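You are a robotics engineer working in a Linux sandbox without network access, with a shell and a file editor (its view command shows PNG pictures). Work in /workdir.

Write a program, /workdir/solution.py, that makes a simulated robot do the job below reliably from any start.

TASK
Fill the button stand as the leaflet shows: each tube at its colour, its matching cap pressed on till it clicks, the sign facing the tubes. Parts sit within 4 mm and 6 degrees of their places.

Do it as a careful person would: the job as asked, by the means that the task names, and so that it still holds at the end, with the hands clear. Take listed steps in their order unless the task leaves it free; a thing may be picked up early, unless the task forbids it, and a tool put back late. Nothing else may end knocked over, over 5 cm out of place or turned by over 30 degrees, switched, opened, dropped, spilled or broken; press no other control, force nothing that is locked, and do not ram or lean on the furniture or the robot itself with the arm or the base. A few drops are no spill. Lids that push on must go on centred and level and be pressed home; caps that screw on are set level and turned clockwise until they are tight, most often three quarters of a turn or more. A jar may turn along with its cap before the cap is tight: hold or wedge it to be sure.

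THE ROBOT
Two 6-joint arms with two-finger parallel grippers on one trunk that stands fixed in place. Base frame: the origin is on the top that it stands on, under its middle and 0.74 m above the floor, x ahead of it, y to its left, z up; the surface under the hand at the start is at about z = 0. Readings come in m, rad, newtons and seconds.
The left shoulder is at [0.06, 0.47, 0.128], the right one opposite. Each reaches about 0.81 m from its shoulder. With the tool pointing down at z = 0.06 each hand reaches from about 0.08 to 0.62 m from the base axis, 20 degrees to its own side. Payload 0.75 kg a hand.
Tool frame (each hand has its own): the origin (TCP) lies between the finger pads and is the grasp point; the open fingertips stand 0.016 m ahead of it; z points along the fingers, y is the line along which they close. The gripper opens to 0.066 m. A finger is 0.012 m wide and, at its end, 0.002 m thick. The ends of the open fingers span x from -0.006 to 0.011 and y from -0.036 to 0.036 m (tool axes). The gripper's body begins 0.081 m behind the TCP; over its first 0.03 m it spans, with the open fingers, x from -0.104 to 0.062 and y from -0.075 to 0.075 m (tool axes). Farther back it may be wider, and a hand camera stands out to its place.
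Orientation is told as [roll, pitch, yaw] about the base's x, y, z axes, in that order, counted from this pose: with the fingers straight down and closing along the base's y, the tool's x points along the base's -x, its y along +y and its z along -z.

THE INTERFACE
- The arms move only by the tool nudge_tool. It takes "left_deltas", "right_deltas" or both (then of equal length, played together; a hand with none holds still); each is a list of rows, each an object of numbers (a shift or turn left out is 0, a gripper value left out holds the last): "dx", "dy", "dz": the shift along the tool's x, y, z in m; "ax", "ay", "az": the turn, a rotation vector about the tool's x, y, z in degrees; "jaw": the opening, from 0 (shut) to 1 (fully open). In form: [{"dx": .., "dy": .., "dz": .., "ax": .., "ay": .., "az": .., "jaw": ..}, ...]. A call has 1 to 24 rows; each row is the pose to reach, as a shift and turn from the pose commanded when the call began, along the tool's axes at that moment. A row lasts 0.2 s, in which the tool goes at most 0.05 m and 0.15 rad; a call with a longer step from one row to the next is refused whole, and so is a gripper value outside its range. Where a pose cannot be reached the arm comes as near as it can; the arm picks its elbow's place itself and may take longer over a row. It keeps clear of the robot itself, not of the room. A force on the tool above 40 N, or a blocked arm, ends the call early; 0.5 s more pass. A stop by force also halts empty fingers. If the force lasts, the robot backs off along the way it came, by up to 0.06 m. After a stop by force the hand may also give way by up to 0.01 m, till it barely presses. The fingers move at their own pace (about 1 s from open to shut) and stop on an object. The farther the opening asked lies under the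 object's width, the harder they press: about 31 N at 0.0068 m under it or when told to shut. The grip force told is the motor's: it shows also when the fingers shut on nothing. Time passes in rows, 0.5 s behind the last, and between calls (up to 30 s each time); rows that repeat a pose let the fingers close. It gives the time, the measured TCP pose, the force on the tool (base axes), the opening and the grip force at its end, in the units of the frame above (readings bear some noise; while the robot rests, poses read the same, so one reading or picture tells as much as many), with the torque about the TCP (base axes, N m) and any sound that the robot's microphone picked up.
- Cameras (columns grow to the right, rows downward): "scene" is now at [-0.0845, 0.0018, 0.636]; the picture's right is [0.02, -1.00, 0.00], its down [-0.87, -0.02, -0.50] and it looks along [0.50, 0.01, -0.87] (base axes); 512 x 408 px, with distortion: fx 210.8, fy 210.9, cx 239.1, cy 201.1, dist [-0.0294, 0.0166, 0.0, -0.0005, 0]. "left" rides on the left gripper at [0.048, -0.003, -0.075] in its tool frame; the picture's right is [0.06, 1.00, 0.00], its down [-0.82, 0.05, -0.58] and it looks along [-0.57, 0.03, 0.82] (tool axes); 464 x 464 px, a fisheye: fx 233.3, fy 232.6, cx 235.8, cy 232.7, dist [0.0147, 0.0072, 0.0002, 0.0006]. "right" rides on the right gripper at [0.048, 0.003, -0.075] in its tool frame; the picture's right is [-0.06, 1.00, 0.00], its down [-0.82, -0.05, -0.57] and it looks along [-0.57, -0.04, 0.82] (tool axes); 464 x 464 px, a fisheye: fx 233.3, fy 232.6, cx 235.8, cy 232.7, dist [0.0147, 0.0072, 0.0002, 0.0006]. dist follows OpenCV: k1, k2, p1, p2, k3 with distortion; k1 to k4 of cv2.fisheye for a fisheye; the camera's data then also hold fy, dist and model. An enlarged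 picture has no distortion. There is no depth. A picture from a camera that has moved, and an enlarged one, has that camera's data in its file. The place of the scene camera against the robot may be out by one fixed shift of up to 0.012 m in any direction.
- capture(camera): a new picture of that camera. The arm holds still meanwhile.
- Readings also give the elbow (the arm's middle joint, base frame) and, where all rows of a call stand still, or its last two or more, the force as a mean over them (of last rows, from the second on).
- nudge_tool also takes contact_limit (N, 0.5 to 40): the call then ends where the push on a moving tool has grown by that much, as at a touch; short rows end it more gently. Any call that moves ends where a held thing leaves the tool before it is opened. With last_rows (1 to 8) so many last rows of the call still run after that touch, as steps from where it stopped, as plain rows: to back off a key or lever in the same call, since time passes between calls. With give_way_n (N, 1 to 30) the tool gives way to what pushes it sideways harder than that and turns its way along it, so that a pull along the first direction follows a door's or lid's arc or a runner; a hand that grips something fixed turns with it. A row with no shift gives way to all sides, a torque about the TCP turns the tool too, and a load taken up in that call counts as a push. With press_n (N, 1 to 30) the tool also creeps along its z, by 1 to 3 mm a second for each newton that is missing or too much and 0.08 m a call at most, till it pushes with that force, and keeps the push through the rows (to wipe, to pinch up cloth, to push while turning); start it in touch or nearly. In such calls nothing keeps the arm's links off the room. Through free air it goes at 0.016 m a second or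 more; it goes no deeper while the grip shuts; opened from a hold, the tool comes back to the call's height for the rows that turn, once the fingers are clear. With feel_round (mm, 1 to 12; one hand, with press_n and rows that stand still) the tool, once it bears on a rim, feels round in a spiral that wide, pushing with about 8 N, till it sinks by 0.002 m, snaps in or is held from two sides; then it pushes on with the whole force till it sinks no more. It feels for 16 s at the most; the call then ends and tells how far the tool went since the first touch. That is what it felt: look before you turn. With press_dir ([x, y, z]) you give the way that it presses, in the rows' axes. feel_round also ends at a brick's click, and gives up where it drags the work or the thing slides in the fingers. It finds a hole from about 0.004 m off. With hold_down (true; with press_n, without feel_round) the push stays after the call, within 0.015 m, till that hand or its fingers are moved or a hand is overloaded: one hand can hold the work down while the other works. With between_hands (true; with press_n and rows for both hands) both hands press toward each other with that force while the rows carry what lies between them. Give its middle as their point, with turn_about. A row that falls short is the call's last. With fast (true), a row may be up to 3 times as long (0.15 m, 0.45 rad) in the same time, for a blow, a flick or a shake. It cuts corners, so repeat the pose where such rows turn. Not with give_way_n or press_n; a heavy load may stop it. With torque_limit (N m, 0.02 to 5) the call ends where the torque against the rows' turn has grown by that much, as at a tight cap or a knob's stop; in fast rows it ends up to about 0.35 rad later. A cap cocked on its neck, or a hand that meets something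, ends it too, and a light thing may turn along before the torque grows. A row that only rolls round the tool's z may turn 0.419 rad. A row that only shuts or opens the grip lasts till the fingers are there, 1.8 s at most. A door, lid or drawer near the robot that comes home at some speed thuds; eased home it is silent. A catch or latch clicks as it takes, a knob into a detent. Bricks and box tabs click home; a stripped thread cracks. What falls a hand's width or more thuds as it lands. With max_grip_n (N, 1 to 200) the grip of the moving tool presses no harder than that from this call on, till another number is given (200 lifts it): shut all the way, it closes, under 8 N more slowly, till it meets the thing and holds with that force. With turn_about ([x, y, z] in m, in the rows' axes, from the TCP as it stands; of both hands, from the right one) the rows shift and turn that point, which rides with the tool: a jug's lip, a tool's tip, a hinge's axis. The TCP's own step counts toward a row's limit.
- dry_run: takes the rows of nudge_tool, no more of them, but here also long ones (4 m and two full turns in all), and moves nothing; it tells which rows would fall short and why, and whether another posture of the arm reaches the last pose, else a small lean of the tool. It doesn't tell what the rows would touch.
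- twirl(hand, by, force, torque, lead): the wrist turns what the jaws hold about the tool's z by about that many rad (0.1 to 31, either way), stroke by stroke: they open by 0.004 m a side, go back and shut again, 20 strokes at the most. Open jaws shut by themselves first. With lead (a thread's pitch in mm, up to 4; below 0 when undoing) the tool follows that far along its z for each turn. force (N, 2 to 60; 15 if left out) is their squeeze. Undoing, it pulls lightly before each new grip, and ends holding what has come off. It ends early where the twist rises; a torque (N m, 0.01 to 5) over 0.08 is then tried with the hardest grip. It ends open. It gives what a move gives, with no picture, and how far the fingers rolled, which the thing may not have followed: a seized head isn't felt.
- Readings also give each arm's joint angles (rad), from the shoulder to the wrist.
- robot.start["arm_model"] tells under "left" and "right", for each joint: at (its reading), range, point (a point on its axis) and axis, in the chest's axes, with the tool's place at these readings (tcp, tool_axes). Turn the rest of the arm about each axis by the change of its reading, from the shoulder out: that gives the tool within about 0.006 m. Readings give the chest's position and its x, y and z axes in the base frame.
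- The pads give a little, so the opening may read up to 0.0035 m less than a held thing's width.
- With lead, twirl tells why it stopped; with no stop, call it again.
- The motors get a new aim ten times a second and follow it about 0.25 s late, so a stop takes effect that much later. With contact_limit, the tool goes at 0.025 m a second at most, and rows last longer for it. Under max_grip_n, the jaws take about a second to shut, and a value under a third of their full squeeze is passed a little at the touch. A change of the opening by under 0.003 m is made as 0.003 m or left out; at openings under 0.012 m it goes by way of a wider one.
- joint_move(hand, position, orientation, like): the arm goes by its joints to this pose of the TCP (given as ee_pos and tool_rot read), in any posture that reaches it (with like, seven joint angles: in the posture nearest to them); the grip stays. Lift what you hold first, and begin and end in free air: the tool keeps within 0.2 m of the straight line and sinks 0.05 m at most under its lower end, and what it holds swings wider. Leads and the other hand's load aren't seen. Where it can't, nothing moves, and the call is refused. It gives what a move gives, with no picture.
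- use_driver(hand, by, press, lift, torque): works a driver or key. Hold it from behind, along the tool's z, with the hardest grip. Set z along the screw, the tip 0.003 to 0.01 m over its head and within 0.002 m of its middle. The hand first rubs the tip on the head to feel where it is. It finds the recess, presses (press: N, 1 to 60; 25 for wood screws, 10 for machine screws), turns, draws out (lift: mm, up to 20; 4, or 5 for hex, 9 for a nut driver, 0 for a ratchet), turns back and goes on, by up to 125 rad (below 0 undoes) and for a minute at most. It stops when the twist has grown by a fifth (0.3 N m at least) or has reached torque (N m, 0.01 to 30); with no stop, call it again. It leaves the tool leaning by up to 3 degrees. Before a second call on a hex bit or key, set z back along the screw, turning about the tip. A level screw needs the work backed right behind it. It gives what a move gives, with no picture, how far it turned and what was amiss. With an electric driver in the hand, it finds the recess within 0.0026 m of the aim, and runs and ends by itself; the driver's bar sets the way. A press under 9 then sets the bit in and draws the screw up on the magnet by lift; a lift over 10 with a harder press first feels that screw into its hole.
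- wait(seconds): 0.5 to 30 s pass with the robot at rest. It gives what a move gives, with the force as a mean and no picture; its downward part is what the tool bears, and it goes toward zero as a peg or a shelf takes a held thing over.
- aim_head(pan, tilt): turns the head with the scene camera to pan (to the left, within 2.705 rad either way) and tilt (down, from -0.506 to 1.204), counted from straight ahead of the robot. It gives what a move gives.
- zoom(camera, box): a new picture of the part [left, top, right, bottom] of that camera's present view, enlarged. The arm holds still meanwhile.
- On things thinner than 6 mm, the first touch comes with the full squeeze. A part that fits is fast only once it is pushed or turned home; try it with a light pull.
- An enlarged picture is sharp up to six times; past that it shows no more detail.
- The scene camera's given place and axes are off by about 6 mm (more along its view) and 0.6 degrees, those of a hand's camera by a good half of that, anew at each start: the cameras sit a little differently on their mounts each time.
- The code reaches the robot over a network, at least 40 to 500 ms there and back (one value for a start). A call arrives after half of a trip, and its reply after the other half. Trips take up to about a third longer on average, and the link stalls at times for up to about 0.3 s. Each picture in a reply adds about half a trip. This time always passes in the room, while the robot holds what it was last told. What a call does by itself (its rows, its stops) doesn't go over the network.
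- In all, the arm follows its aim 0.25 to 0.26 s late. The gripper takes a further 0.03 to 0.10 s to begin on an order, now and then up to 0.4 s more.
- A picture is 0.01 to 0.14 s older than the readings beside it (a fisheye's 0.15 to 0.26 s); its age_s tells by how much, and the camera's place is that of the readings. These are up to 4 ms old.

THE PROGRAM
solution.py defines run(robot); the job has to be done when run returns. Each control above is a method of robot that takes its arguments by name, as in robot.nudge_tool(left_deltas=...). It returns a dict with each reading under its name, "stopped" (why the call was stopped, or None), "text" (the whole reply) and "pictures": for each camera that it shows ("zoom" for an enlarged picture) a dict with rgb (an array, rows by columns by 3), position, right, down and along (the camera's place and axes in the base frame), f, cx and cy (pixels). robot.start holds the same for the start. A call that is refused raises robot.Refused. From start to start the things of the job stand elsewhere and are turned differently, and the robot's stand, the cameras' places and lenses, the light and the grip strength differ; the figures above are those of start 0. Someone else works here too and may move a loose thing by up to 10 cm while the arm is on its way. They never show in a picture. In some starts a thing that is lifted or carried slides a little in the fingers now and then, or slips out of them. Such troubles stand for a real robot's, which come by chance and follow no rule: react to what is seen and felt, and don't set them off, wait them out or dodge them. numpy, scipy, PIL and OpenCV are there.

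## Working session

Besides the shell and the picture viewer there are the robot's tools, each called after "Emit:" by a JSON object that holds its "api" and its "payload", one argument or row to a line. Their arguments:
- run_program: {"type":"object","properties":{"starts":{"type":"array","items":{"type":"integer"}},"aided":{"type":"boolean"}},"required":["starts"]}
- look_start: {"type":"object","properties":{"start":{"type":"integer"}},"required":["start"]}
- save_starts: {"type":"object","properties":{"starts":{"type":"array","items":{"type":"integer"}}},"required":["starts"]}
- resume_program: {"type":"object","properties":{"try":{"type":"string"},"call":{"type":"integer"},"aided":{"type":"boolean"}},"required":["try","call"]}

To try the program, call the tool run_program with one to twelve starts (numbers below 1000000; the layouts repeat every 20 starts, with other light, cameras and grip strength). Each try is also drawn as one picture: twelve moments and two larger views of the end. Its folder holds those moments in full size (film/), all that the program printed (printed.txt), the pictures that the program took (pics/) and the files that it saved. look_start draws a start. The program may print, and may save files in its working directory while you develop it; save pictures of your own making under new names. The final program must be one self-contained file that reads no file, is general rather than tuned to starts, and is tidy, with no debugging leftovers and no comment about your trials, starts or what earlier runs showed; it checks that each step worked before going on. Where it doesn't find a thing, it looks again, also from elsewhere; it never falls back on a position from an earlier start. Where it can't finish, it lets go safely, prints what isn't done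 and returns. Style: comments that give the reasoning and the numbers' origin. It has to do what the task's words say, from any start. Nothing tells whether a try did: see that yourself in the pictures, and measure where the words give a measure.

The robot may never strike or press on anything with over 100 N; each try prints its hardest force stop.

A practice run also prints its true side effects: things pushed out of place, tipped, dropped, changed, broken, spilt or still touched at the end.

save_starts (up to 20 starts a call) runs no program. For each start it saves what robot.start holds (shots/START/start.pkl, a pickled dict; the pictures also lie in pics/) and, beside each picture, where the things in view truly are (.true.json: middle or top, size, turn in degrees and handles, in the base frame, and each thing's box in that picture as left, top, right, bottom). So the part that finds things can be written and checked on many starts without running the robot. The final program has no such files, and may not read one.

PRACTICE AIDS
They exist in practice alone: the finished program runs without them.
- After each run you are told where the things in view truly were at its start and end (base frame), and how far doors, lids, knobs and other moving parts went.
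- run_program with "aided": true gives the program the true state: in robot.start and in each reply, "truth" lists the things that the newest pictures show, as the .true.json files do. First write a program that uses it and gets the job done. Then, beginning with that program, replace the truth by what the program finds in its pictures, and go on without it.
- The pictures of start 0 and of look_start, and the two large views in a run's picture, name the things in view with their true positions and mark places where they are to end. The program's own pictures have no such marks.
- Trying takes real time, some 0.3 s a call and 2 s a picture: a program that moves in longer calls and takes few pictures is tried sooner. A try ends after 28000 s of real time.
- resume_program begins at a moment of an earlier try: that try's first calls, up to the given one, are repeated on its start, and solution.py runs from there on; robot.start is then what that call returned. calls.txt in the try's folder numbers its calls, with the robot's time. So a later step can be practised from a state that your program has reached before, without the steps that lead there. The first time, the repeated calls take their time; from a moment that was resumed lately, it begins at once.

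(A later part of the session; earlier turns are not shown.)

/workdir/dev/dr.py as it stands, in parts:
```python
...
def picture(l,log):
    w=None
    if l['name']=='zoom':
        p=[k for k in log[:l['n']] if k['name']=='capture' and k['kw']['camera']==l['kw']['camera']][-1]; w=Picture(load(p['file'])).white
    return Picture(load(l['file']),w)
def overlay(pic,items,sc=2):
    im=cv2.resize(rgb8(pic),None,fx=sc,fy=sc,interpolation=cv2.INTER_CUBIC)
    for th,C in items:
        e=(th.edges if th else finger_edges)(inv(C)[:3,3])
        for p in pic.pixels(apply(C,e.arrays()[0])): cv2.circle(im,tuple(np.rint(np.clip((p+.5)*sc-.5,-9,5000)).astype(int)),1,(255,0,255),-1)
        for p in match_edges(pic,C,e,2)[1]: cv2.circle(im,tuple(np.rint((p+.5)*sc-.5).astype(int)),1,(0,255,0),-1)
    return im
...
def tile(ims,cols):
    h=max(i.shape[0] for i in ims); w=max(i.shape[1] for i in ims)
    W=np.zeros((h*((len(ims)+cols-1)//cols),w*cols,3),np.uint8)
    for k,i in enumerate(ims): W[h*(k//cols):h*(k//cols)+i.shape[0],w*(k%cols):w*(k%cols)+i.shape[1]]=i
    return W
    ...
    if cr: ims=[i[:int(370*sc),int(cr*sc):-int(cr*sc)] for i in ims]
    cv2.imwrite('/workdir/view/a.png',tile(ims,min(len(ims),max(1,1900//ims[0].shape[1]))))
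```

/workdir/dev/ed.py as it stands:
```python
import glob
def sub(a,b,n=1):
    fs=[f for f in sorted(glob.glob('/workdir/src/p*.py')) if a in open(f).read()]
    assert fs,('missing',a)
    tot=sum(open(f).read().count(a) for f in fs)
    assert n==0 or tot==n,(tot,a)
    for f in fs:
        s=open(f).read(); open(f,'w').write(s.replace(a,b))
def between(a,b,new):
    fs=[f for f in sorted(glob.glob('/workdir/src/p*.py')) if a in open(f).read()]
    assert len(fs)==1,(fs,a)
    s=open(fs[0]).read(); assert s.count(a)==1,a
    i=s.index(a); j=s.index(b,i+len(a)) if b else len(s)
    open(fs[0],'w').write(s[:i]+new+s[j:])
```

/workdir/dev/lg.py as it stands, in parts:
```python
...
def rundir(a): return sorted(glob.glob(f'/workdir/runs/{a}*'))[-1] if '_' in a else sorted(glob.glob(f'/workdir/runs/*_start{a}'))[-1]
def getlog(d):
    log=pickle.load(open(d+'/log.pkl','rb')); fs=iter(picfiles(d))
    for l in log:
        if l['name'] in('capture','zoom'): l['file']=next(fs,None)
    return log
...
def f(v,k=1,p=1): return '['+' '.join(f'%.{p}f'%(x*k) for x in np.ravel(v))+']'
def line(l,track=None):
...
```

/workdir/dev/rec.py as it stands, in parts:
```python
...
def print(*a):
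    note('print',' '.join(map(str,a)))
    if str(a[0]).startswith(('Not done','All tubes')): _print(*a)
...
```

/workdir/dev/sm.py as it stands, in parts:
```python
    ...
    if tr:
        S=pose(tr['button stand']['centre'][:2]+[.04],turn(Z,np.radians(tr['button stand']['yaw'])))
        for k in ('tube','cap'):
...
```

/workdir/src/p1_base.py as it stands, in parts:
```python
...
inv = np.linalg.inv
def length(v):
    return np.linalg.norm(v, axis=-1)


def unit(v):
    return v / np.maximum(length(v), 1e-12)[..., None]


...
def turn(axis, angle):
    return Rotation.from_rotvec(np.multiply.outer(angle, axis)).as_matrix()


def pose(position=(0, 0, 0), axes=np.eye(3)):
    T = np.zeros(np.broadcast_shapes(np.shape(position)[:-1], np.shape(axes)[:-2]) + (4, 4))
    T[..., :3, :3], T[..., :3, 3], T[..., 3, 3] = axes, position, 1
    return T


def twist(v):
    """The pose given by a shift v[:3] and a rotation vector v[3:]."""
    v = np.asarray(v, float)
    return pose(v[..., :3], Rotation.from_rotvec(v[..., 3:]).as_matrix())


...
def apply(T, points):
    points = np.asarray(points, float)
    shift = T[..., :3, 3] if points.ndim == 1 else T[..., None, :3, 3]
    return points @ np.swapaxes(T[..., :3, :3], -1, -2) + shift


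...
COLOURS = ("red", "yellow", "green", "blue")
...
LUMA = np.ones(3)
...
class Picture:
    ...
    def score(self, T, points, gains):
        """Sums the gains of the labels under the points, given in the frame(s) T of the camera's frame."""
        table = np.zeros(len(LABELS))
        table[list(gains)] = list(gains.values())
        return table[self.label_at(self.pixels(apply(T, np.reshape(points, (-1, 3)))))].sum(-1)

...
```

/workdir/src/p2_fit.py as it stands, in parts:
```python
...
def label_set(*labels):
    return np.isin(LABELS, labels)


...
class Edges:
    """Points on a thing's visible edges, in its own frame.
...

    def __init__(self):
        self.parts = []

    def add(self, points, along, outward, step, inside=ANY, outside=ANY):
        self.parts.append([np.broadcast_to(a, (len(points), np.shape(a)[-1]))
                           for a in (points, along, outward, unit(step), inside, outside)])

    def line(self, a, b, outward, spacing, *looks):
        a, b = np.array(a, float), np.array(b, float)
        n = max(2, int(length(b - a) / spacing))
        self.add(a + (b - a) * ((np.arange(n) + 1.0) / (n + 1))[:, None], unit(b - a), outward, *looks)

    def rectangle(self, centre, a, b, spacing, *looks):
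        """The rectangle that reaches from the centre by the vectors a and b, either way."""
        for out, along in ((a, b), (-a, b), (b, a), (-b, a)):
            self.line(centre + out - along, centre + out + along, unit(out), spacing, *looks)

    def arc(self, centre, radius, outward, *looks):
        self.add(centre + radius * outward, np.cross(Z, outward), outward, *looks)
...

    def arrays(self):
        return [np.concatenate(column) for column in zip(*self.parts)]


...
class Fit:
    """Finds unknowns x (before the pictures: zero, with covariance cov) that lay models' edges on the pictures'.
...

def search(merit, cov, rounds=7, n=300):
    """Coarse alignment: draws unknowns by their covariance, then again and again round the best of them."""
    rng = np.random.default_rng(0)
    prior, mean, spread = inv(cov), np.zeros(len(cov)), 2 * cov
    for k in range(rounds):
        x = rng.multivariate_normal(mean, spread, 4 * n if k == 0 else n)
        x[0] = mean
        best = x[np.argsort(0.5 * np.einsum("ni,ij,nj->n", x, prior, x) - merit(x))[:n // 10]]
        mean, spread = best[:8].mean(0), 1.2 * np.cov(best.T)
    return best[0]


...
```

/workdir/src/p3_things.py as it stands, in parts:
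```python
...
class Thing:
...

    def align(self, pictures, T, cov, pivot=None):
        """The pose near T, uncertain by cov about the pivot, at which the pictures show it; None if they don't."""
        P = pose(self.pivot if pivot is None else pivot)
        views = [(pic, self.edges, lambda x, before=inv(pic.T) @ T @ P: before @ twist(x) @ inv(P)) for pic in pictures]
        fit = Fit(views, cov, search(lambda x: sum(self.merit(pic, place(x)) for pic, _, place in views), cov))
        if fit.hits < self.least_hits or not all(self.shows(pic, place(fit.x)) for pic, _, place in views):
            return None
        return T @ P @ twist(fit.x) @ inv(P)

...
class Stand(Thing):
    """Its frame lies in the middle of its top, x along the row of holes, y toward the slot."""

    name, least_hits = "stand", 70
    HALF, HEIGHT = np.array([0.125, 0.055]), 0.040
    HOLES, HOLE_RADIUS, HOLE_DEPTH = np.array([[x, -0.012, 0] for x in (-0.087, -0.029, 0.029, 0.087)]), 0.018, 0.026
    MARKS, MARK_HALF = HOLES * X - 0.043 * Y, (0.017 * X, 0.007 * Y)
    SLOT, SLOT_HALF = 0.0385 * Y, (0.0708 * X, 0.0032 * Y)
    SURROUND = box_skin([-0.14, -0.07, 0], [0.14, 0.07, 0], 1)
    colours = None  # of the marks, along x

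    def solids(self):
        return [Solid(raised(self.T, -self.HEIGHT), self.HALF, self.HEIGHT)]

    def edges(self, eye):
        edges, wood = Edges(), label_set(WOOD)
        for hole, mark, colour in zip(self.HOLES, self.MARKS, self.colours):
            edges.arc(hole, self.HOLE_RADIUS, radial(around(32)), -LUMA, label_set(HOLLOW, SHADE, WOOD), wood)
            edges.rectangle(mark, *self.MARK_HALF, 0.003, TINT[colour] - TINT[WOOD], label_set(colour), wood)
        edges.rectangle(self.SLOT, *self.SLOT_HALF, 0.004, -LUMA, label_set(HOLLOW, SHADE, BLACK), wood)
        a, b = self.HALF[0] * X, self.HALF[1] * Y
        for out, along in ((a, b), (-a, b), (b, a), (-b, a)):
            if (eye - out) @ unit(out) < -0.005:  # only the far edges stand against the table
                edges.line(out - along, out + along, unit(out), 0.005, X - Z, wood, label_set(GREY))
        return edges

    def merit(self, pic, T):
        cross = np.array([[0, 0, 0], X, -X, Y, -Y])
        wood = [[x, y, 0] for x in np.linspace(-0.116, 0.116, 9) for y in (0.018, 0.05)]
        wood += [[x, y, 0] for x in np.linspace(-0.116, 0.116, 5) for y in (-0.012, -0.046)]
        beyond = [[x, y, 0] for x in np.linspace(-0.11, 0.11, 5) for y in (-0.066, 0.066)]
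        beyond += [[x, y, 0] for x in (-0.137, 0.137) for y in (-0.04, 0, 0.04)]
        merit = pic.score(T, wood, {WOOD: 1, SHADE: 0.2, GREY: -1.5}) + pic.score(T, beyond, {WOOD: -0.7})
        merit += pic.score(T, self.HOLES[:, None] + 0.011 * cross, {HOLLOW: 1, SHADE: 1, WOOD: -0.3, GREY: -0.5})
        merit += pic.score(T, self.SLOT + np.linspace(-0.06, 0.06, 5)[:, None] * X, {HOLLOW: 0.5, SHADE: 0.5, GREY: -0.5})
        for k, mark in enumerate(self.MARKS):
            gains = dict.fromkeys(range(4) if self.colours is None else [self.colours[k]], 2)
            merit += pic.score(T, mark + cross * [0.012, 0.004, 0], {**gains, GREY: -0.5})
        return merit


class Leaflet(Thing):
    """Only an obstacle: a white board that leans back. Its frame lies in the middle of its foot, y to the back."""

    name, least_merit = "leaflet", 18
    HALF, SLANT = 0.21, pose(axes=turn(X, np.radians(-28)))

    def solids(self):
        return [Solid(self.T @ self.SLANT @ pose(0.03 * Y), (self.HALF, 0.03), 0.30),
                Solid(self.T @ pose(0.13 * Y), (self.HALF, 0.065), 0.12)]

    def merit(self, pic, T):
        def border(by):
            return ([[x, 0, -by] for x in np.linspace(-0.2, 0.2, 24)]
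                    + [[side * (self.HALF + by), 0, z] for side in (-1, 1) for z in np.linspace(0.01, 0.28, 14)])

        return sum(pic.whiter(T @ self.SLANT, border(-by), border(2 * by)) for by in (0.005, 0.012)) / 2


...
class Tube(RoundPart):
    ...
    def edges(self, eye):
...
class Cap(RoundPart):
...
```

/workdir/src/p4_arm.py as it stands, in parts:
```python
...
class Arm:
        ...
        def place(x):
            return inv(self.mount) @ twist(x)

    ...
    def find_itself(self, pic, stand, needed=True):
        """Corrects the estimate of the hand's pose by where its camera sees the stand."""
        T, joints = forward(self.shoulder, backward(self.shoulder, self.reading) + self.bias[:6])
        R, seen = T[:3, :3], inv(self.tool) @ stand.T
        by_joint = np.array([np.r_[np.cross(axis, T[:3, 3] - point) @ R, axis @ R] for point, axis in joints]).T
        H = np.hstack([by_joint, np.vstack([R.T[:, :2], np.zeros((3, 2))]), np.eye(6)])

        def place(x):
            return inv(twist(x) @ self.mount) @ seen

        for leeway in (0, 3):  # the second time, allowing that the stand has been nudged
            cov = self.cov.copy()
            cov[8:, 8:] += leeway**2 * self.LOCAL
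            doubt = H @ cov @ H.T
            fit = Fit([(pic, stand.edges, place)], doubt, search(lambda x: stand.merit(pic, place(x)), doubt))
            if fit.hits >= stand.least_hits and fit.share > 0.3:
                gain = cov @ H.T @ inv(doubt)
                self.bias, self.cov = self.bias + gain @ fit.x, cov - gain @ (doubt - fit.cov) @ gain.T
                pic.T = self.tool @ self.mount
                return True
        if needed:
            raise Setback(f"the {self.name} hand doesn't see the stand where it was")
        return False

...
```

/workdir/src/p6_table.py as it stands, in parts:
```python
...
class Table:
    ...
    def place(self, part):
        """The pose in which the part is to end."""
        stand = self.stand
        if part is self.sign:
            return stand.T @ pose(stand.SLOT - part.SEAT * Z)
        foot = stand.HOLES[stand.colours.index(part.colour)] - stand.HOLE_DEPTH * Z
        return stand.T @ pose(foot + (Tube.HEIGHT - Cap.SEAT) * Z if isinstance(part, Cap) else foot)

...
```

```bash
cd /workdir/dev && python3 - <<'E'
from ed import *
sub('''    colours = None  # of the marks, along x

''','''
    def __init__(self):
        self.colours = None  # of the marks, along x
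        self.filled = {}  # for each colour that has its tube: how high the top button stands over the hole

    def hole(self, colour):
        return self.HOLES[self.colours.index(colour)]

    def in_sight(self, points, eye):
        """Which points of the top aren't hidden from the eye by the tubes."""
        way, free = eye - points, np.ones(len(points), bool)
        for colour, height in self.filled.items():
            to_hole = (self.hole(colour) - points)[:, :2]
            along = np.clip(np.sum(to_hole * way[:, :2], 1) / np.sum(way[:, :2] ** 2, 1), 0, height / max(eye[2], height))
            free &= length(along[:, None] * way[:, :2] - to_hole) > Cap.RADIUS + 0.001
        return free

''')
sub('''                edges.line(out - along, out + along, unit(out), 0.005, X - Z, wood, label_set(GREY))
        return edges
''','''                edges.line(out - along, out + along, unit(out), 0.005, X - Z, wood, label_set(GREY))
            elif (eye - out) @ unit(out) > 0.1 * eye[2]:
                edges.line(out - along, out + along, unit(out), 0.005, LUMA, wood, label_set(WOOD, SHADE, HOLLOW))
        edges.keep(self.in_sight(edges.arrays()[0], eye))
        return edges
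''')
sub("  # only the far edges stand against the table","  # the far edges stand against the table, the near ones against a dim side")
sub('''        edges, wood = Edges(), label_set(WOOD)
        for hole, mark''','''        edges, wood = Edges(), label_set(WOOD, SHADE)
        for hole, mark''')
sub('''        merit += pic.score(T, self.HOLES[:, None] + 0.011 * cross, {HOLLOW: 1, SHADE: 1, WOOD: -0.3, GREY: -0.5})
''','')
between('''        for k, mark in enumerate(self.MARKS):''','''

class Leaflet''','''        for hole, mark, colour in zip(self.HOLES, self.MARKS, self.colours or [None] * 4):
            gains = dict.fromkeys(range(4) if colour is None else [colour], 2)
            if colour in self.filled:
                merit += pic.score(T, hole + self.filled[colour] * Z + 0.009 * cross, gains)
                merit += pic.score(T, mark + cross * [0.012, 0.004, 0], {colour: 1})
            else:
                merit += pic.score(T, hole + 0.011 * cross, {HOLLOW: 1, SHADE: 1, WOOD: -0.3, GREY: -0.5})
                merit += pic.score(T, mark + cross * [0.012, 0.004, 0], {**gains, GREY: -0.5})
        return merit
''')
sub('''    def arrays(self):
''','''    def keep(self, mask):
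        self.parts = [[column[mask] for column in self.arrays()]]

    def arrays(self):
''')
sub("foot = stand.HOLES[stand.colours.index(part.colour)] - stand.HOLE_DEPTH * Z","foot = stand.hole(part.colour) - stand.HOLE_DEPTH * Z")
sub('name, least_hits = "stand", 70','name, least_hits = "stand", 50')
sub('''def search(merit, cov, rounds=7, n=300):''','''def best_fit(views, cov, merit, enough, other_starts=()):
    """A fit from the best guess by merit. If it finds under that share of the edges, other starts are tried too."""
    fit = Fit(views, cov, search(merit, cov))
    for start in (np.zeros(len(cov)), *other_starts):
        if fit.share < enough:
            fit = max(fit, Fit(views, cov, start), key=lambda fit: fit.hits)
    return fit


def search(merit, cov, rounds=7, n=300):''')
sub('''        fit = Fit(views, cov, search(lambda x: sum(self.merit(pic, place(x)) for pic, _, place in views), cov))
''','''        fit = best_fit(views, cov, lambda x: sum(self.merit(pic, place(x)) for pic, _, place in views), 0.55, other_starts)
''')
sub("def align(self, pictures, T, cov, pivot=None):","def align(self, pictures, T, cov, pivot=None, other_starts=()):")
sub("fit = Fit([(pic, stand.edges, place)], doubt, search(lambda x: stand.merit(pic, place(x)), doubt))","fit = best_fit([(pic, stand.edges, place)], doubt, lambda x: stand.merit(pic, place(x)), 0.7)")
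E
cat > t8.py <<'E'
# re-run logged stand fits with the present code
import sys; args=sys.argv[1:]; sys.argv=['x']
from dr import *
from multiprocessing import Pool
def filled(log,l,S):
    tr={}
    for k in log[:l['n']]: tr.update({t['name']:t for t in k['truth'] or []})
    St=pose(tr['button stand']['centre'][:2]+[.04],turn(Z,np.radians(tr['button stand']['yaw']))); F={}
    for c,n in enumerate(COLOURS):
        for k,z,h in(('tube',.019,.0595),('cap',.0597,.0694)):
            if length(apply(inv(St),tr[f'{n} button {k}']['centre'])-z*Z-Stand.HOLES[c])<.004: F[c]=h
    return F,St,tr
def one(d):
    log=getlog(d); out=[]
    for l in log:
        fs=[n[1] for n in l['notes'] if n[0]=='fit' and n[1]['thing']=='stand']
        if not fs or l['kw']['camera']=='scene' or (l['n']%3 and l['name']!='zoom' and len(fs)==1): continue
        d0=fs[0]; s=Stand(); s.colours=[0,1,2,3]; s.filled=filled(log,l,None)[0]; pic=picture(l,log)
        m=l['arms'][l['kw']['camera']]['mount']; seen=m@d0['C0']; place=lambda x: inv(twist(x)@m)@seen
        fit=best_fit([(pic,s.edges,place)],d0['cov'],lambda x:s.merit(pic,place(x)),0.7)
        out.append((d[-2:],l['n'],l['name'],d0['hits'],d0['share'],fit.hits,fit.share,fit.x,d0['x']))
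    return out
R=sum(Pool(8).map(one,sorted(glob.glob(f'/workdir/runs/{args[0]}*'))),[])
A=np.array([r[3:7] for r in R]); print(len(R),'old/new hits,share percentiles'); print(np.percentile(A,[0,2,10,50],axis=0).round(2))
D=np.array([r[7]-r[8] for r in R if r[2]=='capture']); print('diff',f(D.mean(0)*np.repeat([1e3,57],3),1,2),f(D.std(0)*np.repeat([1e3,57],3),1,2))
for r in R:
    if r[2]=='zoom' or r[6]<.5 or length((r[7]-r[8])[:3])>.002: print(*r[:4],'%.2f'%r[4],r[5],'%.2f'%r[6],f(r[7]*np.repeat([1e3,57],3)),f(r[8]*np.repeat([1e3,57],3)))
E
nproc; OMP_NUM_THREADS=1 timeout 550 python3 t8.py 012 | head -50
```

```text
2
271 old/new hits,share percentiles
[[  0.     0.     0.     0.  ]
 [  0.     0.     0.     0.  ]
 [ 22.     0.13  12.     0.35]
 [138.     0.43 132.     0.66]]
diff [0.04 0.11 -0.12 0.01 0.00 -0.02] [0.28 0.37 0.48 0.10 0.08 0.09]
21 346 zoom 274 0.66 245 0.99 [0.8 1.0 -0.8 0.3 -0.0 0.2] [1.0 1.4 -0.8 0.3 -0.1 0.2]
21 355 capture 25 0.09 39 0.39 [-0.7 -0.8 -0.3 0.1 -0.2 0.0] [0.1 2.5 -1.3 -0.9 -0.2 0.3]
21 360 capture 58 0.20 47 0.46 [-0.7 -0.6 -0.2 0.0 -0.2 -0.0] [-0.7 -0.6 -0.5 -0.1 -0.2 -0.2]
21 365 capture 42 0.14 42 0.39 [-0.7 -0.9 -0.1 0.2 -0.2 0.0] [-0.9 -1.4 -1.0 -0.1 -0.1 -0.2]
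21 370 capture 54 0.17 45 0.40 [-1.0 -1.3 -0.7 -0.0 -0.1 -0.2] [-0.9 -1.5 -0.7 -0.2 -0.2 -0.2]
21 377 capture 52 0.15 43 0.37 [-0.5 -0.6 0.2 0.4 -0.2 0.2] [-1.8 -1.6 0.2 -0.0 0.1 -0.1]
21 382 capture 54 0.16 42 0.34 [-0.8 -1.5 -0.8 -0.0 -0.1 -0.1] [-1.3 -1.7 -0.5 -0.2 0.0 -0.2]
22 66 capture 193 0.44 172 0.47 [-0.7 -0.2 0.1 -0.0 0.1 -0.1] [-0.8 -0.2 0.1 -0.0 0.1 -0.1]
22 335 zoom 250 0.63 233 0.98 [1.1 0.1 -1.1 0.0 0.1 -0.2] [1.7 -0.5 -0.1 -0.0 0.0 -0.3]
22 374 capture 49 0.14 43 0.35 [-0.4 1.5 -0.0 -0.4 -0.1 -0.1] [-0.6 1.3 1.0 -0.5 -0.1 -0.0]
22 379 capture 64 0.17 65 0.48 [-0.5 1.4 1.0 -0.4 -0.2 0.1] [-0.4 1.2 1.1 -0.4 -0.2 0.1]
22 386 capture 61 0.16 52 0.38 [-0.5 1.4 1.2 -0.5 -0.2 -0.1] [-0.5 1.3 1.1 -0.5 -0.2 -0.0]
22 391 capture 61 0.16 68 0.48 [-0.4 1.4 0.9 -0.3 -0.2 0.1] [-0.4 1.2 0.9 -0.3 -0.3 0.1]
23 57 capture 202 0.45 178 0.47 [0.3 0.7 0.4 0.1 -0.1 -0.1] [0.3 0.6 0.4 0.1 -0.1 -0.1]
24 255 capture 139 0.35 103 0.49 [0.1 -0.0 0.3 -0.1 0.0 -0.0] [0.0 -0.3 0.5 -0.1 -0.1 0.0]
24 386 zoom 177 0.43 153 0.81 [-0.7 -3.0 -1.0 -0.2 -0.4 -0.0] [0.4 -3.4 -0.8 -0.3 -0.5 -0.0]
25 408 zoom 213 0.51 197 0.77 [-0.8 0.5 -0.5 -0.1 -0.2 0.0] [-0.3 0.5 -0.5 -0.1 -0.3 0.0]
25 439 capture 67 0.19 63 0.48 [-1.2 -0.5 -0.4 0.1 -0.2 -0.1] [-0.7 -0.6 0.6 0.1 -0.4 0.1]
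26 27 capture 195 0.44 217 0.47 [0.6 0.7 -0.7 -0.0 0.2 -0.0] [0.5 0.8 -0.6 -0.0 0.2 -0.0]
26 30 capture 163 0.37 186 0.40 [-1.1 0.4 0.0 -0.1 0.1 -0.1] [-1.2 0.4 0.1 -0.1 0.1 -0.1]
26 60 capture 186 0.45 178 0.47 [-1.1 0.9 -0.2 -0.1 -0.0 -0.0] [-1.2 0.9 -0.1 -0.1 -0.0 -0.0]
26 380 zoom 118 0.30 136 0.70 [-2.2 1.7 -1.0 0.5 -0.3 0.0] [-1.4 2.5 -2.6 0.5 -0.3 0.2]
26 382 capture 18 0.20 8 0.40 [-1.5 -0.3 0.3 0.0 -0.4 0.1] [-1.5 -0.5 0.3 0.1 -0.4 0.0]
26 389 capture 13 0.18 8 0.44 [-1.4 -0.2 0.3 0.0 -0.3 0.1] [-1.4 -0.5 0.1 0.1 -0.3 -0.0]
26 410 capture 13 0.20 8 0.47 [-1.4 0.2 0.5 -0.1 -0.3 0.2] [-1.4 -0.2 0.6 -0.0 -0.3 0.1]
26 415 capture 19 0.17 11 0.48 [-1.5 -0.0 0.3 -0.1 -0.3 0.1] [-1.5 -0.2 -0.0 0.0 -0.4 -0.0]
26 420 capture 22 0.17 12 0.34 [-1.3 -0.3 0.2 0.0 -0.3 0.0] [-1.3 -0.3 0.0 0.1 -0.3 0.0]
26 428 capture 22 0.14 12 0.30 [-1.2 -1.5 -0.1 0.4 -0.3 -0.2] [-1.2 -0.3 0.0 0.0 -0.3 0.0]
26 433 capture 27 0.14 15 0.27 [-1.6 -0.3 0.1 0.0 -0.3 0.0] [-1.6 -0.1 -0.2 0.1 -0.3 0.1]
26 528 zoom 198 0.50 226 1.00 [2.0 -0.7 -1.3 0.5 -0.1 -0.0] [1.8 -1.1 -1.2 0.4 -0.1 -0.0]
26 530 capture 53 0.19 43 0.39 [0.6 -1.4 1.7 0.1 -0.0 -0.1] [0.6 -1.5 1.8 0.1 -0.0 -0.1]
26 535 capture 44 0.15 34 0.32 [-1.9 -0.7 -0.3 0.2 -0.5 -0.1] [-1.8 -0.8 -0.1 0.3 -0.6 0.0]
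26 540 capture 41 0.13 36 0.32 [-2.0 -0.1 -0.4 0.1 -0.6 -0.0] [-2.2 -0.2 -0.3 0.2 -0.5 0.1]
26 545 capture 42 0.12 39 0.33 [-2.9 0.1 -1.0 -0.0 -0.7 -0.3] [-3.0 -0.6 0.3 0.3 -0.8 0.1]
26 553 capture 42 0.13 49 0.41 [-2.4 0.7 -1.3 0.1 -0.4 -0.1] [-2.1 0.3 -0.8 0.1 -0.5 -0.0]
26 558 capture 52 0.15 55 0.42 [-2.3 0.6 -1.9 0.2 -0.3 -0.1] [-2.5 -0.7 0.7 0.3 -0.5 0.1]
26 588 zoom 214 0.54 224 1.00 [0.7 1.2 0.5 0.3 -0.2 -0.0] [0.7 0.9 0.9 0.2 -0.3 -0.1]
26 590 capture 50 0.20 28 0.28 [-1.6 -0.2 -0.4 0.1 -0.5 -0.0] [-1.5 -0.3 -0.1 0.2 -0.5 0.0]
26 597 capture 61 0.19 45 0.35 [-1.1 -0.5 -0.8 0.3 -0.3 0.1] [-1.1 -0.7 -0.6 0.4 -0.3 0.2]
26 601 capture 70 0.21 53 0.41 [-0.8 -0.5 -0.7 0.3 -0.3 0.1] [-0.8 -0.7 -0.5 0.3 -0.3 0.1]
26 606 capture 57 0.17 45 0.34 [-1.6 0.8 -2.1 0.1 0.1 -0.2] [-0.9 -0.7 -0.5 0.3 -0.3 0.2]
26 611 capture 52 0.15 54 0.39 [-1.5 0.7 -2.5 0.2 0.0 -0.1] [-1.1 -0.9 -0.1 0.3 -0.3 0.2]
26 618 capture 61 0.17 63 0.44 [-0.9 0.3 -1.7 0.1 -0.1 -0.2] [-0.7 -0.5 -0.5 0.3 -0.3 0.1]
26 623 capture 69 0.18 65 0.42 [-1.0 0.3 -1.1 0.3 0.0 0.1] [-0.1 -1.1 0.2 0.2 -0.3 0.1]
```

```bash
cd /workdir/dev && cat > v7.py <<'E'
import sys; args=sys.argv[1:]; sys.argv=['x']
from dr import *
exec(open('t8.py').read().split('from multiprocessing import Pool')[1].split('def one')[0])
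ims=[]
for a in args:
    r,n=a.split(':'); log=getlog(rundir(r)); l=log[int(n)-1]
    d0=[n[1] for n in l['notes'] if n[0]=='fit' and n[1]['thing']=='stand'][0]; s=Stand(); s.colours=[0,1,2,3]; s.filled=filled(log,l,None)[0]; pic=picture(l,log)
    m=l['arms'][l['kw']['camera']]['mount']; seen=m@d0['C0']; place=lambda x: inv(twist(x)@m)@seen
    fit=best_fit([(pic,s.edges,place)],d0['cov'],lambda x:s.merit(pic,place(x)),0.7)
    im=overlay(pic,[(s,place(fit.x))],1.4)[:420]; cv2.putText(im,a,(10,20),0,.7,(0,255,255),2); ims.append(im)
cv2.imwrite('/workdir/view/a.png',tile(ims,3))
E
python3 v7.py 26:415 21:365 22:379 26:30 28:336 26:540
```

```text
(no output)
```

View /workdir/view/a.png

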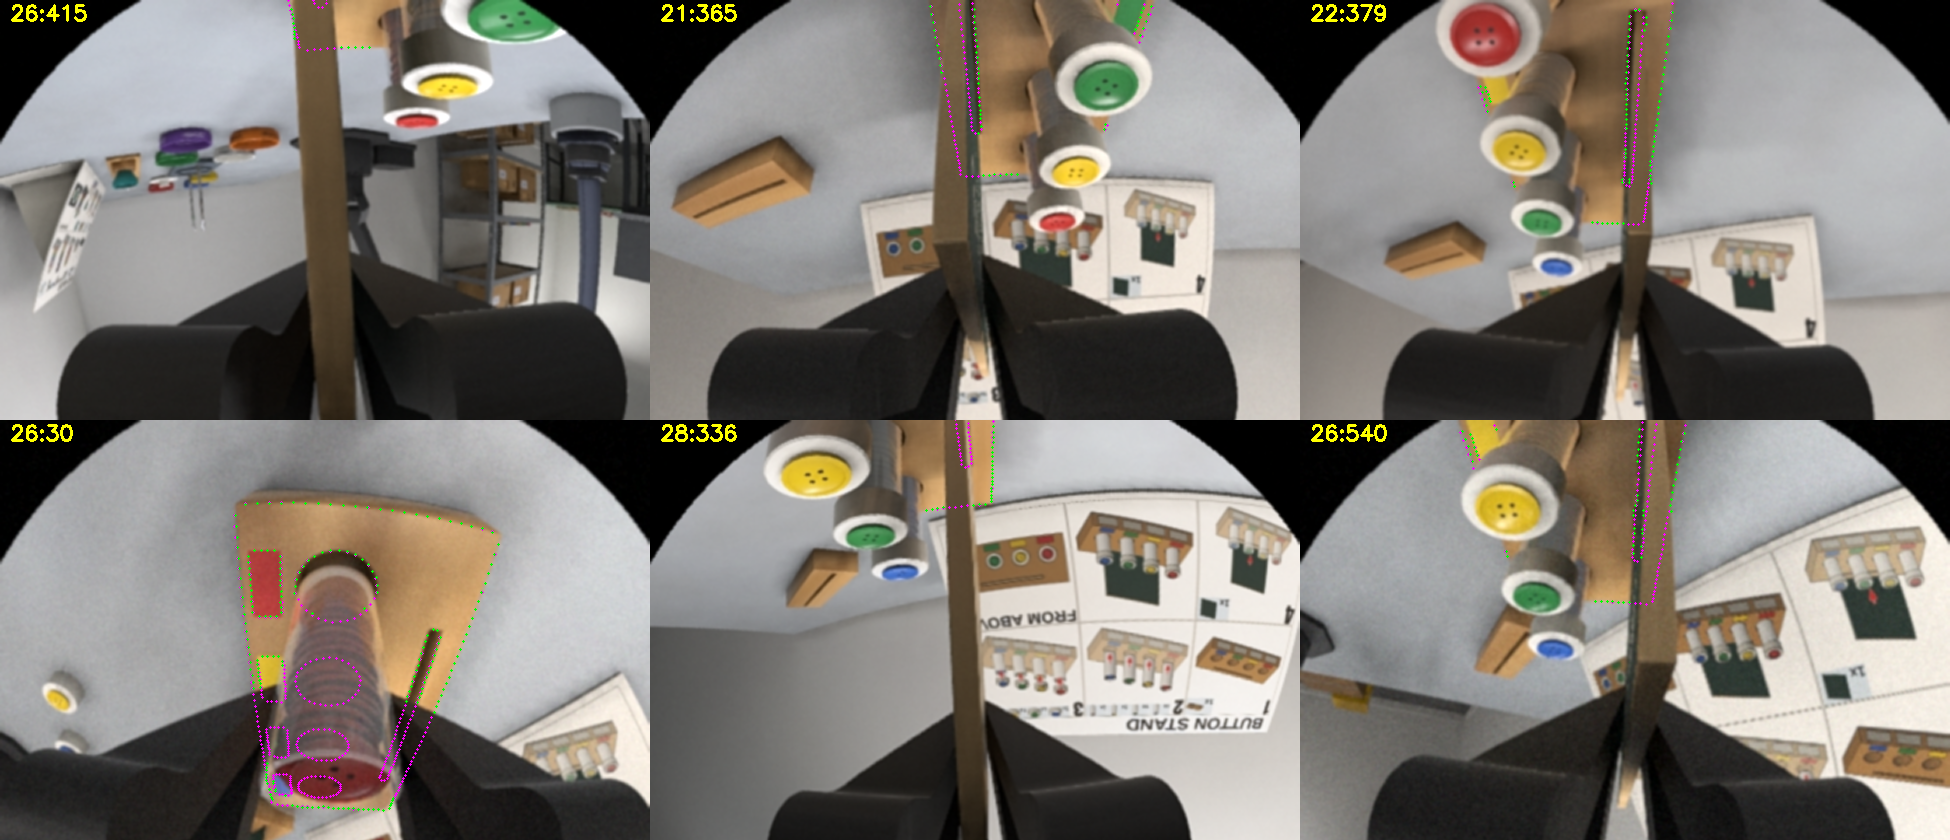

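```bash
cd /workdir && cat build.sh && wc -l src/*.py && cat src/p1_base.py src/p2_fit.py
```

```text
#!/bin/sh
cd /workdir; cat src/p*.py > solution.py; for f in "$@"; do cat dev/$f.py >> solution.py; done; python3 -m py_compile solution.py; wc -l solution.py
  193 src/p1_base.py
  141 src/p2_fit.py
  308 src/p3_things.py
  265 src/p4_arm.py
  112 src/p5_plan.py
  148 src/p6_table.py
  434 src/p7_job.py
 1601 total
import cv2
import numpy as np
from scipy.ndimage import map_coordinates
from scipy.spatial.transform import Rotation

# ---------------------------------------------------------------- poses (4 x 4 matrices, singly or in stacks)

X, Y, Z = np.eye(3)
inv = np.linalg.inv


def length(v):
    return np.linalg.norm(v, axis=-1)


def unit(v):
    return v / np.maximum(length(v), 1e-12)[..., None]


def wrap(angle):
    return (angle + np.pi) % (2 * np.pi) - np.pi


def around(n):
    return np.arange(n) * 2 * np.pi / n


def radial(angles):
    return np.stack([np.cos(angles), np.sin(angles), np.zeros_like(angles)], -1)


def bearing(v):
    return np.arctan2(v[..., 1], v[..., 0])


def turn(axis, angle):
    return Rotation.from_rotvec(np.multiply.outer(angle, axis)).as_matrix()


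def pose(position=(0, 0, 0), axes=np.eye(3)):
    T = np.zeros(np.broadcast_shapes(np.shape(position)[:-1], np.shape(axes)[:-2]) + (4, 4))
    T[..., :3, :3], T[..., :3, 3], T[..., 3, 3] = axes, position, 1
    return T


def twist(v):
    """The pose given by a shift v[:3] and a rotation vector v[3:]."""
    v = np.asarray(v, float)
    return pose(v[..., :3], Rotation.from_rotvec(v[..., 3:]).as_matrix())


def untwist(T):
    return np.r_[T[:3, 3], Rotation.from_matrix(T[:3, :3]).as_rotvec()]


def raised(T, height):
    return pose(height * Z) @ T


def apply(T, points):
    points = np.asarray(points, float)
    shift = T[..., :3, 3] if points.ndim == 1 else T[..., None, :3, 3]
    return points @ np.swapaxes(T[..., :3, :3], -1, -2) + shift


def lean(T):
    """The angle between the pose's z axis and straight up."""
    return np.arccos(np.clip(T[2, 2], -1, 1))


# ---------------------------------------------------------------- pictures

COLOURS = ("red", "yellow", "green", "blue")
LABELS = RED, YELLOW, GREEN, BLUE, WOOD, SHADE, HOLLOW, BLACK, BOARD, GREY = range(10)
# The first five labels' colours, as multiples of the grey table's.
TINT = np.array([[1.23, 0.44, 0.41], [1.46, 1.27, 0.38], [0.44, 0.93, 0.53], [0.40, 0.66, 1.16], [1.22, 0.95, 0.64]])
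LUMA = np.ones(3)


def classify(rgb):
    """Labels each pixel. Hues: red 2, wood 32, yellow 48, green 132, the sign's board 155, blue 220 degrees.

    The bounds on brightness are low, since the hand shades what it is near.
    """
    h, s, v = np.moveaxis(cv2.cvtColor(rgb, cv2.COLOR_RGB2HSV), -1, 0)
    labels = np.full(h.shape, GREY, np.uint8)
    labels[v < 0.36] = BLACK
    woody = (h > 16) & (h <= 42) & (s > 0.24)
    labels[woody & (v > 0.16)] = HOLLOW
    labels[woody & (v > 0.45)] = SHADE
    labels[woody & (v > 0.72)] = WOOD
    labels[(h > 125) & (h < 190) & (s > 0.22) & (v > 0.1) & (v <= 0.5)] = BOARD
    labels[((h < 13) | (h > 345)) & (s > 0.42) & (v > 0.25)] = RED
    labels[(h > 42) & (h < 68) & (s > 0.48) & (v > 0.4)] = YELLOW
    labels[(h > 105) & (((h < 148) & (s > 0.32) & (v > 0.5)) | ((h < 141) & (s > 0.45) & (v > 0.22)))] = GREEN
    labels[(h > 205) & (h < 238) & (s > 0.42) & (v > 0.28)] = BLUE
    return labels


class Picture:
    """A camera's picture with its lens model; T is the camera's pose in the base frame.

    The colours are divided by the table's (white), which takes out the camera's brightness and cast.
    """

    def __init__(self, data, white=None):
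        axes = np.array([data["right"], data["down"], data["along"]], float).T
        self.T = pose(data["position"], Rotation.from_matrix(axes).as_matrix())
        self.f = np.array([data["f"], data.get("fy", data["f"])])
        self.c = np.array([data["cx"], data["cy"]])
        self.fisheye = data.get("model") == "fisheye"
        self.k = np.array(data.get("dist", np.zeros(5)), float)
        raw = np.asarray(data["rgb"], np.float32)
        self.size = np.array(raw.shape[1::-1])
        self.white = self.table_colour(raw) if white is None else white
        self.rgb = cv2.GaussianBlur(raw / self.white.astype(np.float32), (0, 0), 0.7)
        self.labels, self.pale = classify(self.rgb), self.rgb.min(-1)
        # Most of any picture is plain, so the median colour change over two pixels is the camera's grain.
        change = np.sqrt(sum(np.sum(cv2.Sobel(self.rgb, -1, *d, scale=0.25) ** 2, -1) for d in ((1, 0), (0, 1))))
        self.grain = float(np.median(change))
        self.busy = cv2.GaussianBlur(np.clip((change - 1.5 * self.grain) / 0.015, 0, 1), (0, 0), 1.5)

    @staticmethod
    def table_colour(raw):
        px = raw[::3, ::3].reshape(-1, 3)
        top = px.max(1)
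        grey = px[(top > 60) & (top - px.min(1) < 0.22 * top)]
        return np.median(grey, axis=0) if len(grey) > 200 else np.full(3, 140.0)

    def pixels(self, q):
        """Where points given in the camera's own frame show in the picture (OpenCV's two lens models)."""
        k = self.k
        if self.fisheye:
            r = np.maximum(np.hypot(q[..., 0], q[..., 1]), 1e-9)
            t = np.arctan2(r, q[..., 2])
            t2 = t * t
            bent = t * (1 + t2 * (k[0] + t2 * (k[1] + t2 * (k[2] + t2 * k[3]))))
            return q[..., :2] * (bent / r)[..., None] * self.f + self.c
        depth = np.maximum(q[..., 2], 1e-4)
        x, y = q[..., 0] / depth, q[..., 1] / depth
        r2 = x * x + y * y
        gain = 1 + r2 * (k[0] + r2 * (k[1] + r2 * k[4]))
        return np.stack([x * gain + 2 * k[2] * x * y + k[3] * (r2 + 2 * x * x),
                         y * gain + 2 * k[3] * x * y + k[2] * (r2 + 2 * y * y)], -1) * self.f + self.c

    def project(self, points):
        return self.pixels(apply(inv(self.T), points))

    def rays(self, uv):
        """Unit rays through pixels, in the base frame (the lens model, inverted by iteration)."""
        uv = np.asarray(uv, float)
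        p = (uv - self.c) / self.f
        for _ in range(8):
            if self.fisheye:
                t = np.maximum(length(p), 1e-9)[..., None]
                ray = np.concatenate([p / t * np.sin(t), np.cos(t)], -1)
            else:
                ray = unit(np.concatenate([p, np.ones_like(p[..., :1])], -1))
            p = p + (uv - self.pixels(ray)) / self.f
        return ray @ self.T[:3, :3].T

    def on_plane(self, uv, z):
        d = self.rays(uv)
        return self.T[:3, 3] + d * ((z - self.T[2, 3]) / np.minimum(d[..., 2:], -1e-3))

    def shows(self, uv, margin=0):
        return np.all((uv >= margin) & (uv <= self.size - 1 - margin), axis=-1)

    def sample(self, uv):
        at = [uv[..., 1], uv[..., 0]]
        return np.stack([map_coordinates(self.rgb[..., c], at, order=1, mode="nearest") for c in range(3)], -1)

    def look_up(self, table, uv, outside):
        u, v = np.moveaxis(np.clip(np.rint(uv), 0, self.size - 1).astype(int), -1, 0)
        return np.where(self.shows(uv), table[v, u], outside)

    def label_at(self, uv):
        """The label of each pixel; outside the picture BLACK, the arms' colour, which says nothing."""
        return self.look_up(self.labels, uv, BLACK)

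    def score(self, T, points, gains):
        """Sums the gains of the labels under the points, given in the frame(s) T of the camera's frame."""
        table = np.zeros(len(LABELS))
        table[list(gains)] = list(gains.values())
        return table[self.label_at(self.pixels(apply(T, np.reshape(points, (-1, 3)))))].sum(-1)

    def paler(self, T, inside, outside, floor=0):
        """Counts the points inside that are clearly paler than their partners outside, and than the floor."""
        a, b = (self.look_up(self.pale, self.pixels(apply(T, points)), np.nan) for points in (inside, outside))
        return np.nansum(np.clip((a - np.maximum(b, floor)) / 0.12, 0, 1), -1)

    def whiter(self, T, inside, outside):
        return self.paler(T, inside, outside, 0.95)

# ---------------------------------------------------------------- laying models of things over pictures

def label_set(*labels):
    return np.isin(LABELS, labels)


ANY = label_set(*LABELS)
OUTLINE = np.zeros(3)  # in place of a colour step: the outermost edge, whichever way its step goes


class Edges:
    """Points on a thing's visible edges, in its own frame.

    Each has the edge's direction, the way out of the face that it bounds, and its looks: the colour step
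    expected across it (inside minus outside) and the labels allowed on its two sides.
    """

    def __init__(self):
        self.parts = []

    def add(self, points, along, outward, step, inside=ANY, outside=ANY):
        self.parts.append([np.broadcast_to(a, (len(points), np.shape(a)[-1]))
                           for a in (points, along, outward, unit(step), inside, outside)])

    def line(self, a, b, outward, spacing, *looks):
        a, b = np.array(a, float), np.array(b, float)
        n = max(2, int(length(b - a) / spacing))
        self.add(a + (b - a) * ((np.arange(n) + 1.0) / (n + 1))[:, None], unit(b - a), outward, *looks)

    def rectangle(self, centre, a, b, spacing, *looks):
        """The rectangle that reaches from the centre by the vectors a and b, either way."""
        for out, along in ((a, b), (-a, b), (b, a), (-b, a)):
            self.line(centre + out - along, centre + out + along, unit(out), spacing, *looks)

    def arc(self, centre, radius, outward, *looks):
        self.add(centre + radius * outward, np.cross(Z, outward), outward, *looks)

    def cylinder(self, eye, radius, bottom, top, *looks):
        """The outline of a cylinder about z: its near side shows its foot, its far side its top."""
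        out = radial(around(48))
        near = out @ eye > radius
        self.arc(bottom * Z, radius, out[near], *looks)
        self.arc(top * Z, radius, out[~near], *looks)
        if near.any() and top - bottom > 0.01:
            for side in radial(bearing(eye) + np.array([-1, 1]) * np.arccos(radius / length(eye[:2]))):
                self.line(radius * side + bottom * Z, radius * side + top * Z, side, 0.003, *looks)

    def keep(self, mask):
        self.parts = [[column[mask] for column in self.arrays()]]

    def arrays(self):
        return [np.concatenate(column) for column in zip(*self.parts)]


def match_edges(pic, T, edges, reach):
    """Seeks each edge point up to reach pixels across its edge; T is the model's pose in the camera's frame.

    Gives the points that were found, their pixels, the directions across, and how many were in view.
    """
    points, along, outward, step, inside, outside = edges.arrays()
    uv, ahead, out = (pic.pixels(apply(T, points + 1e-4 * d)) for d in (0, along, outward))
    tangent = unit(ahead - uv)
    normal = tangent[:, ::-1] * [1, -1]
    normal *= np.sign(np.sum((out - uv) * normal, 1))[:, None]
    offsets = np.arange(-reach - 1.5, reach + 1.6, 0.5)
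    grid = uv[:, None] + offsets[:, None] * normal[:, None]
    signed = step.any(1)[:, None]
    stride = tangent * np.where(signed, 0.7, 1.4)  # faint outlines are averaged over a longer stretch
    profile = np.mean([pic.sample(grid + k * stride[:, None]) for k in range(-2, 3)], 0)
    change, offsets, grid = profile[:, :-4] - profile[:, 4:], offsets[2:-2], grid[:, 2:-2]
    drop = np.where(signed, np.einsum("nkc,nc->nk", change, step), length(change))
    rows = np.arange(len(uv))
    floor = np.where(signed, 0.035, max(0.016, 1.5 * pic.grain))
    fit = (inside[rows[:, None], pic.label_at(grid - 2.5 * normal[:, None])]
           & outside[rows[:, None], pic.label_at(grid + 2.5 * normal[:, None])] & (drop > floor))
    fit[:, 1:-1] &= (drop[:, 1:-1] >= drop[:, :-2]) & (drop[:, 1:-1] > drop[:, 2:])
    fit[:, [0, -1]] = False
    merit = fit * np.where(signed, drop * np.exp(-0.5 * (offsets / reach) ** 2),
                           np.minimum(drop, 2.2 * floor) * (2 + offsets / reach))
    best = np.clip(merit.argmax(1), 1, len(offsets) - 2)
    a, b, c = (drop[rows, best + k] for k in (-1, 0, 1))
    shift = offsets[best] + 0.25 * (a - c) / np.minimum(a - 2 * b + c, -1e-6)  # the top of a parabola
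    seen = pic.shows(uv, 4) & (apply(T, points)[:, 2] > 0.01)
    found = seen & fit.any(1)
    return points[found], (uv + shift[:, None] * normal)[found], normal[found], seen.sum()


class Fit:
    """Finds unknowns x (before the pictures: zero, with covariance cov) that lay models' edges on the pictures'.

    Each view is (picture, edges_of, place): place(x) is the model's pose in the camera's frame, and edges_of(eye)
    gives the edges that show from the eye's position in the model's frame. False matches get little weight.
    """

    def __init__(self, views, cov, start, reaches=(6, 4, 2.5, 2)):
        prior, x = inv(cov), np.array(start, float)
        for reach in reaches:
            self.matches = [match_edges(pic, place(x), edges_of(inv(place(x))[:3, 3]), reach)
                            for pic, edges_of, place in views]

            def misses(x):
                return np.concatenate([np.sum((pic.pixels(apply(place(x), points)) - uv) * normal, 1)
                                       for (pic, _, place), (points, uv, normal, _) in zip(views, self.matches)])

            for scale in (0.6, 0.4, 0.3):
                r = misses(x)
                J = np.stack([(misses(x + 1e-6 * e) - r) / 1e-6 for e in np.eye(len(x))], 1)
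                weight = 1 / (1 + (r / (scale * reach)) ** 2) ** 2
                information = J.T @ (J * weight[:, None]) + prior
                x = x - np.linalg.solve(information, J.T @ (weight * r) + prior @ x)
        self.x, self.cov = x, inv(information)
        self.hits = int(np.sum(np.abs(misses(x)) < 1))
        self.share = self.hits / max(1, sum(match[3] for match in self.matches))


def best_fit(views, cov, merit, enough, other_starts=()):
    """A fit from the best guess by merit. If it finds under that share of the edges, other starts are tried too."""
    fit = Fit(views, cov, search(merit, cov))
    for start in (np.zeros(len(cov)), *other_starts):
        if fit.share < enough:
            fit = max(fit, Fit(views, cov, start), key=lambda fit: fit.hits)
    return fit


def search(merit, cov, rounds=7, n=300):
    """Coarse alignment: draws unknowns by their covariance, then again and again round the best of them."""
    rng = np.random.default_rng(0)
    prior, mean, spread = inv(cov), np.zeros(len(cov)), 2 * cov
    for k in range(rounds):
        x = rng.multivariate_normal(mean, spread, 4 * n if k == 0 else n)
        x[0] = mean
        best = x[np.argsort(0.5 * np.einsum("ni,ij,nj->n", x, prior, x) - merit(x))[:n // 10]]
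        mean, spread = best[:8].mean(0), 1.2 * np.cov(best.T)
    return best[0]


def doubts(mm, degrees):
    """The covariance of a twist whose shifts and turns are each uncertain by that much."""
    return np.diag(np.maximum(np.r_[np.multiply(mm, 0.001), np.radians(degrees)], 1e-5) ** 2)
```

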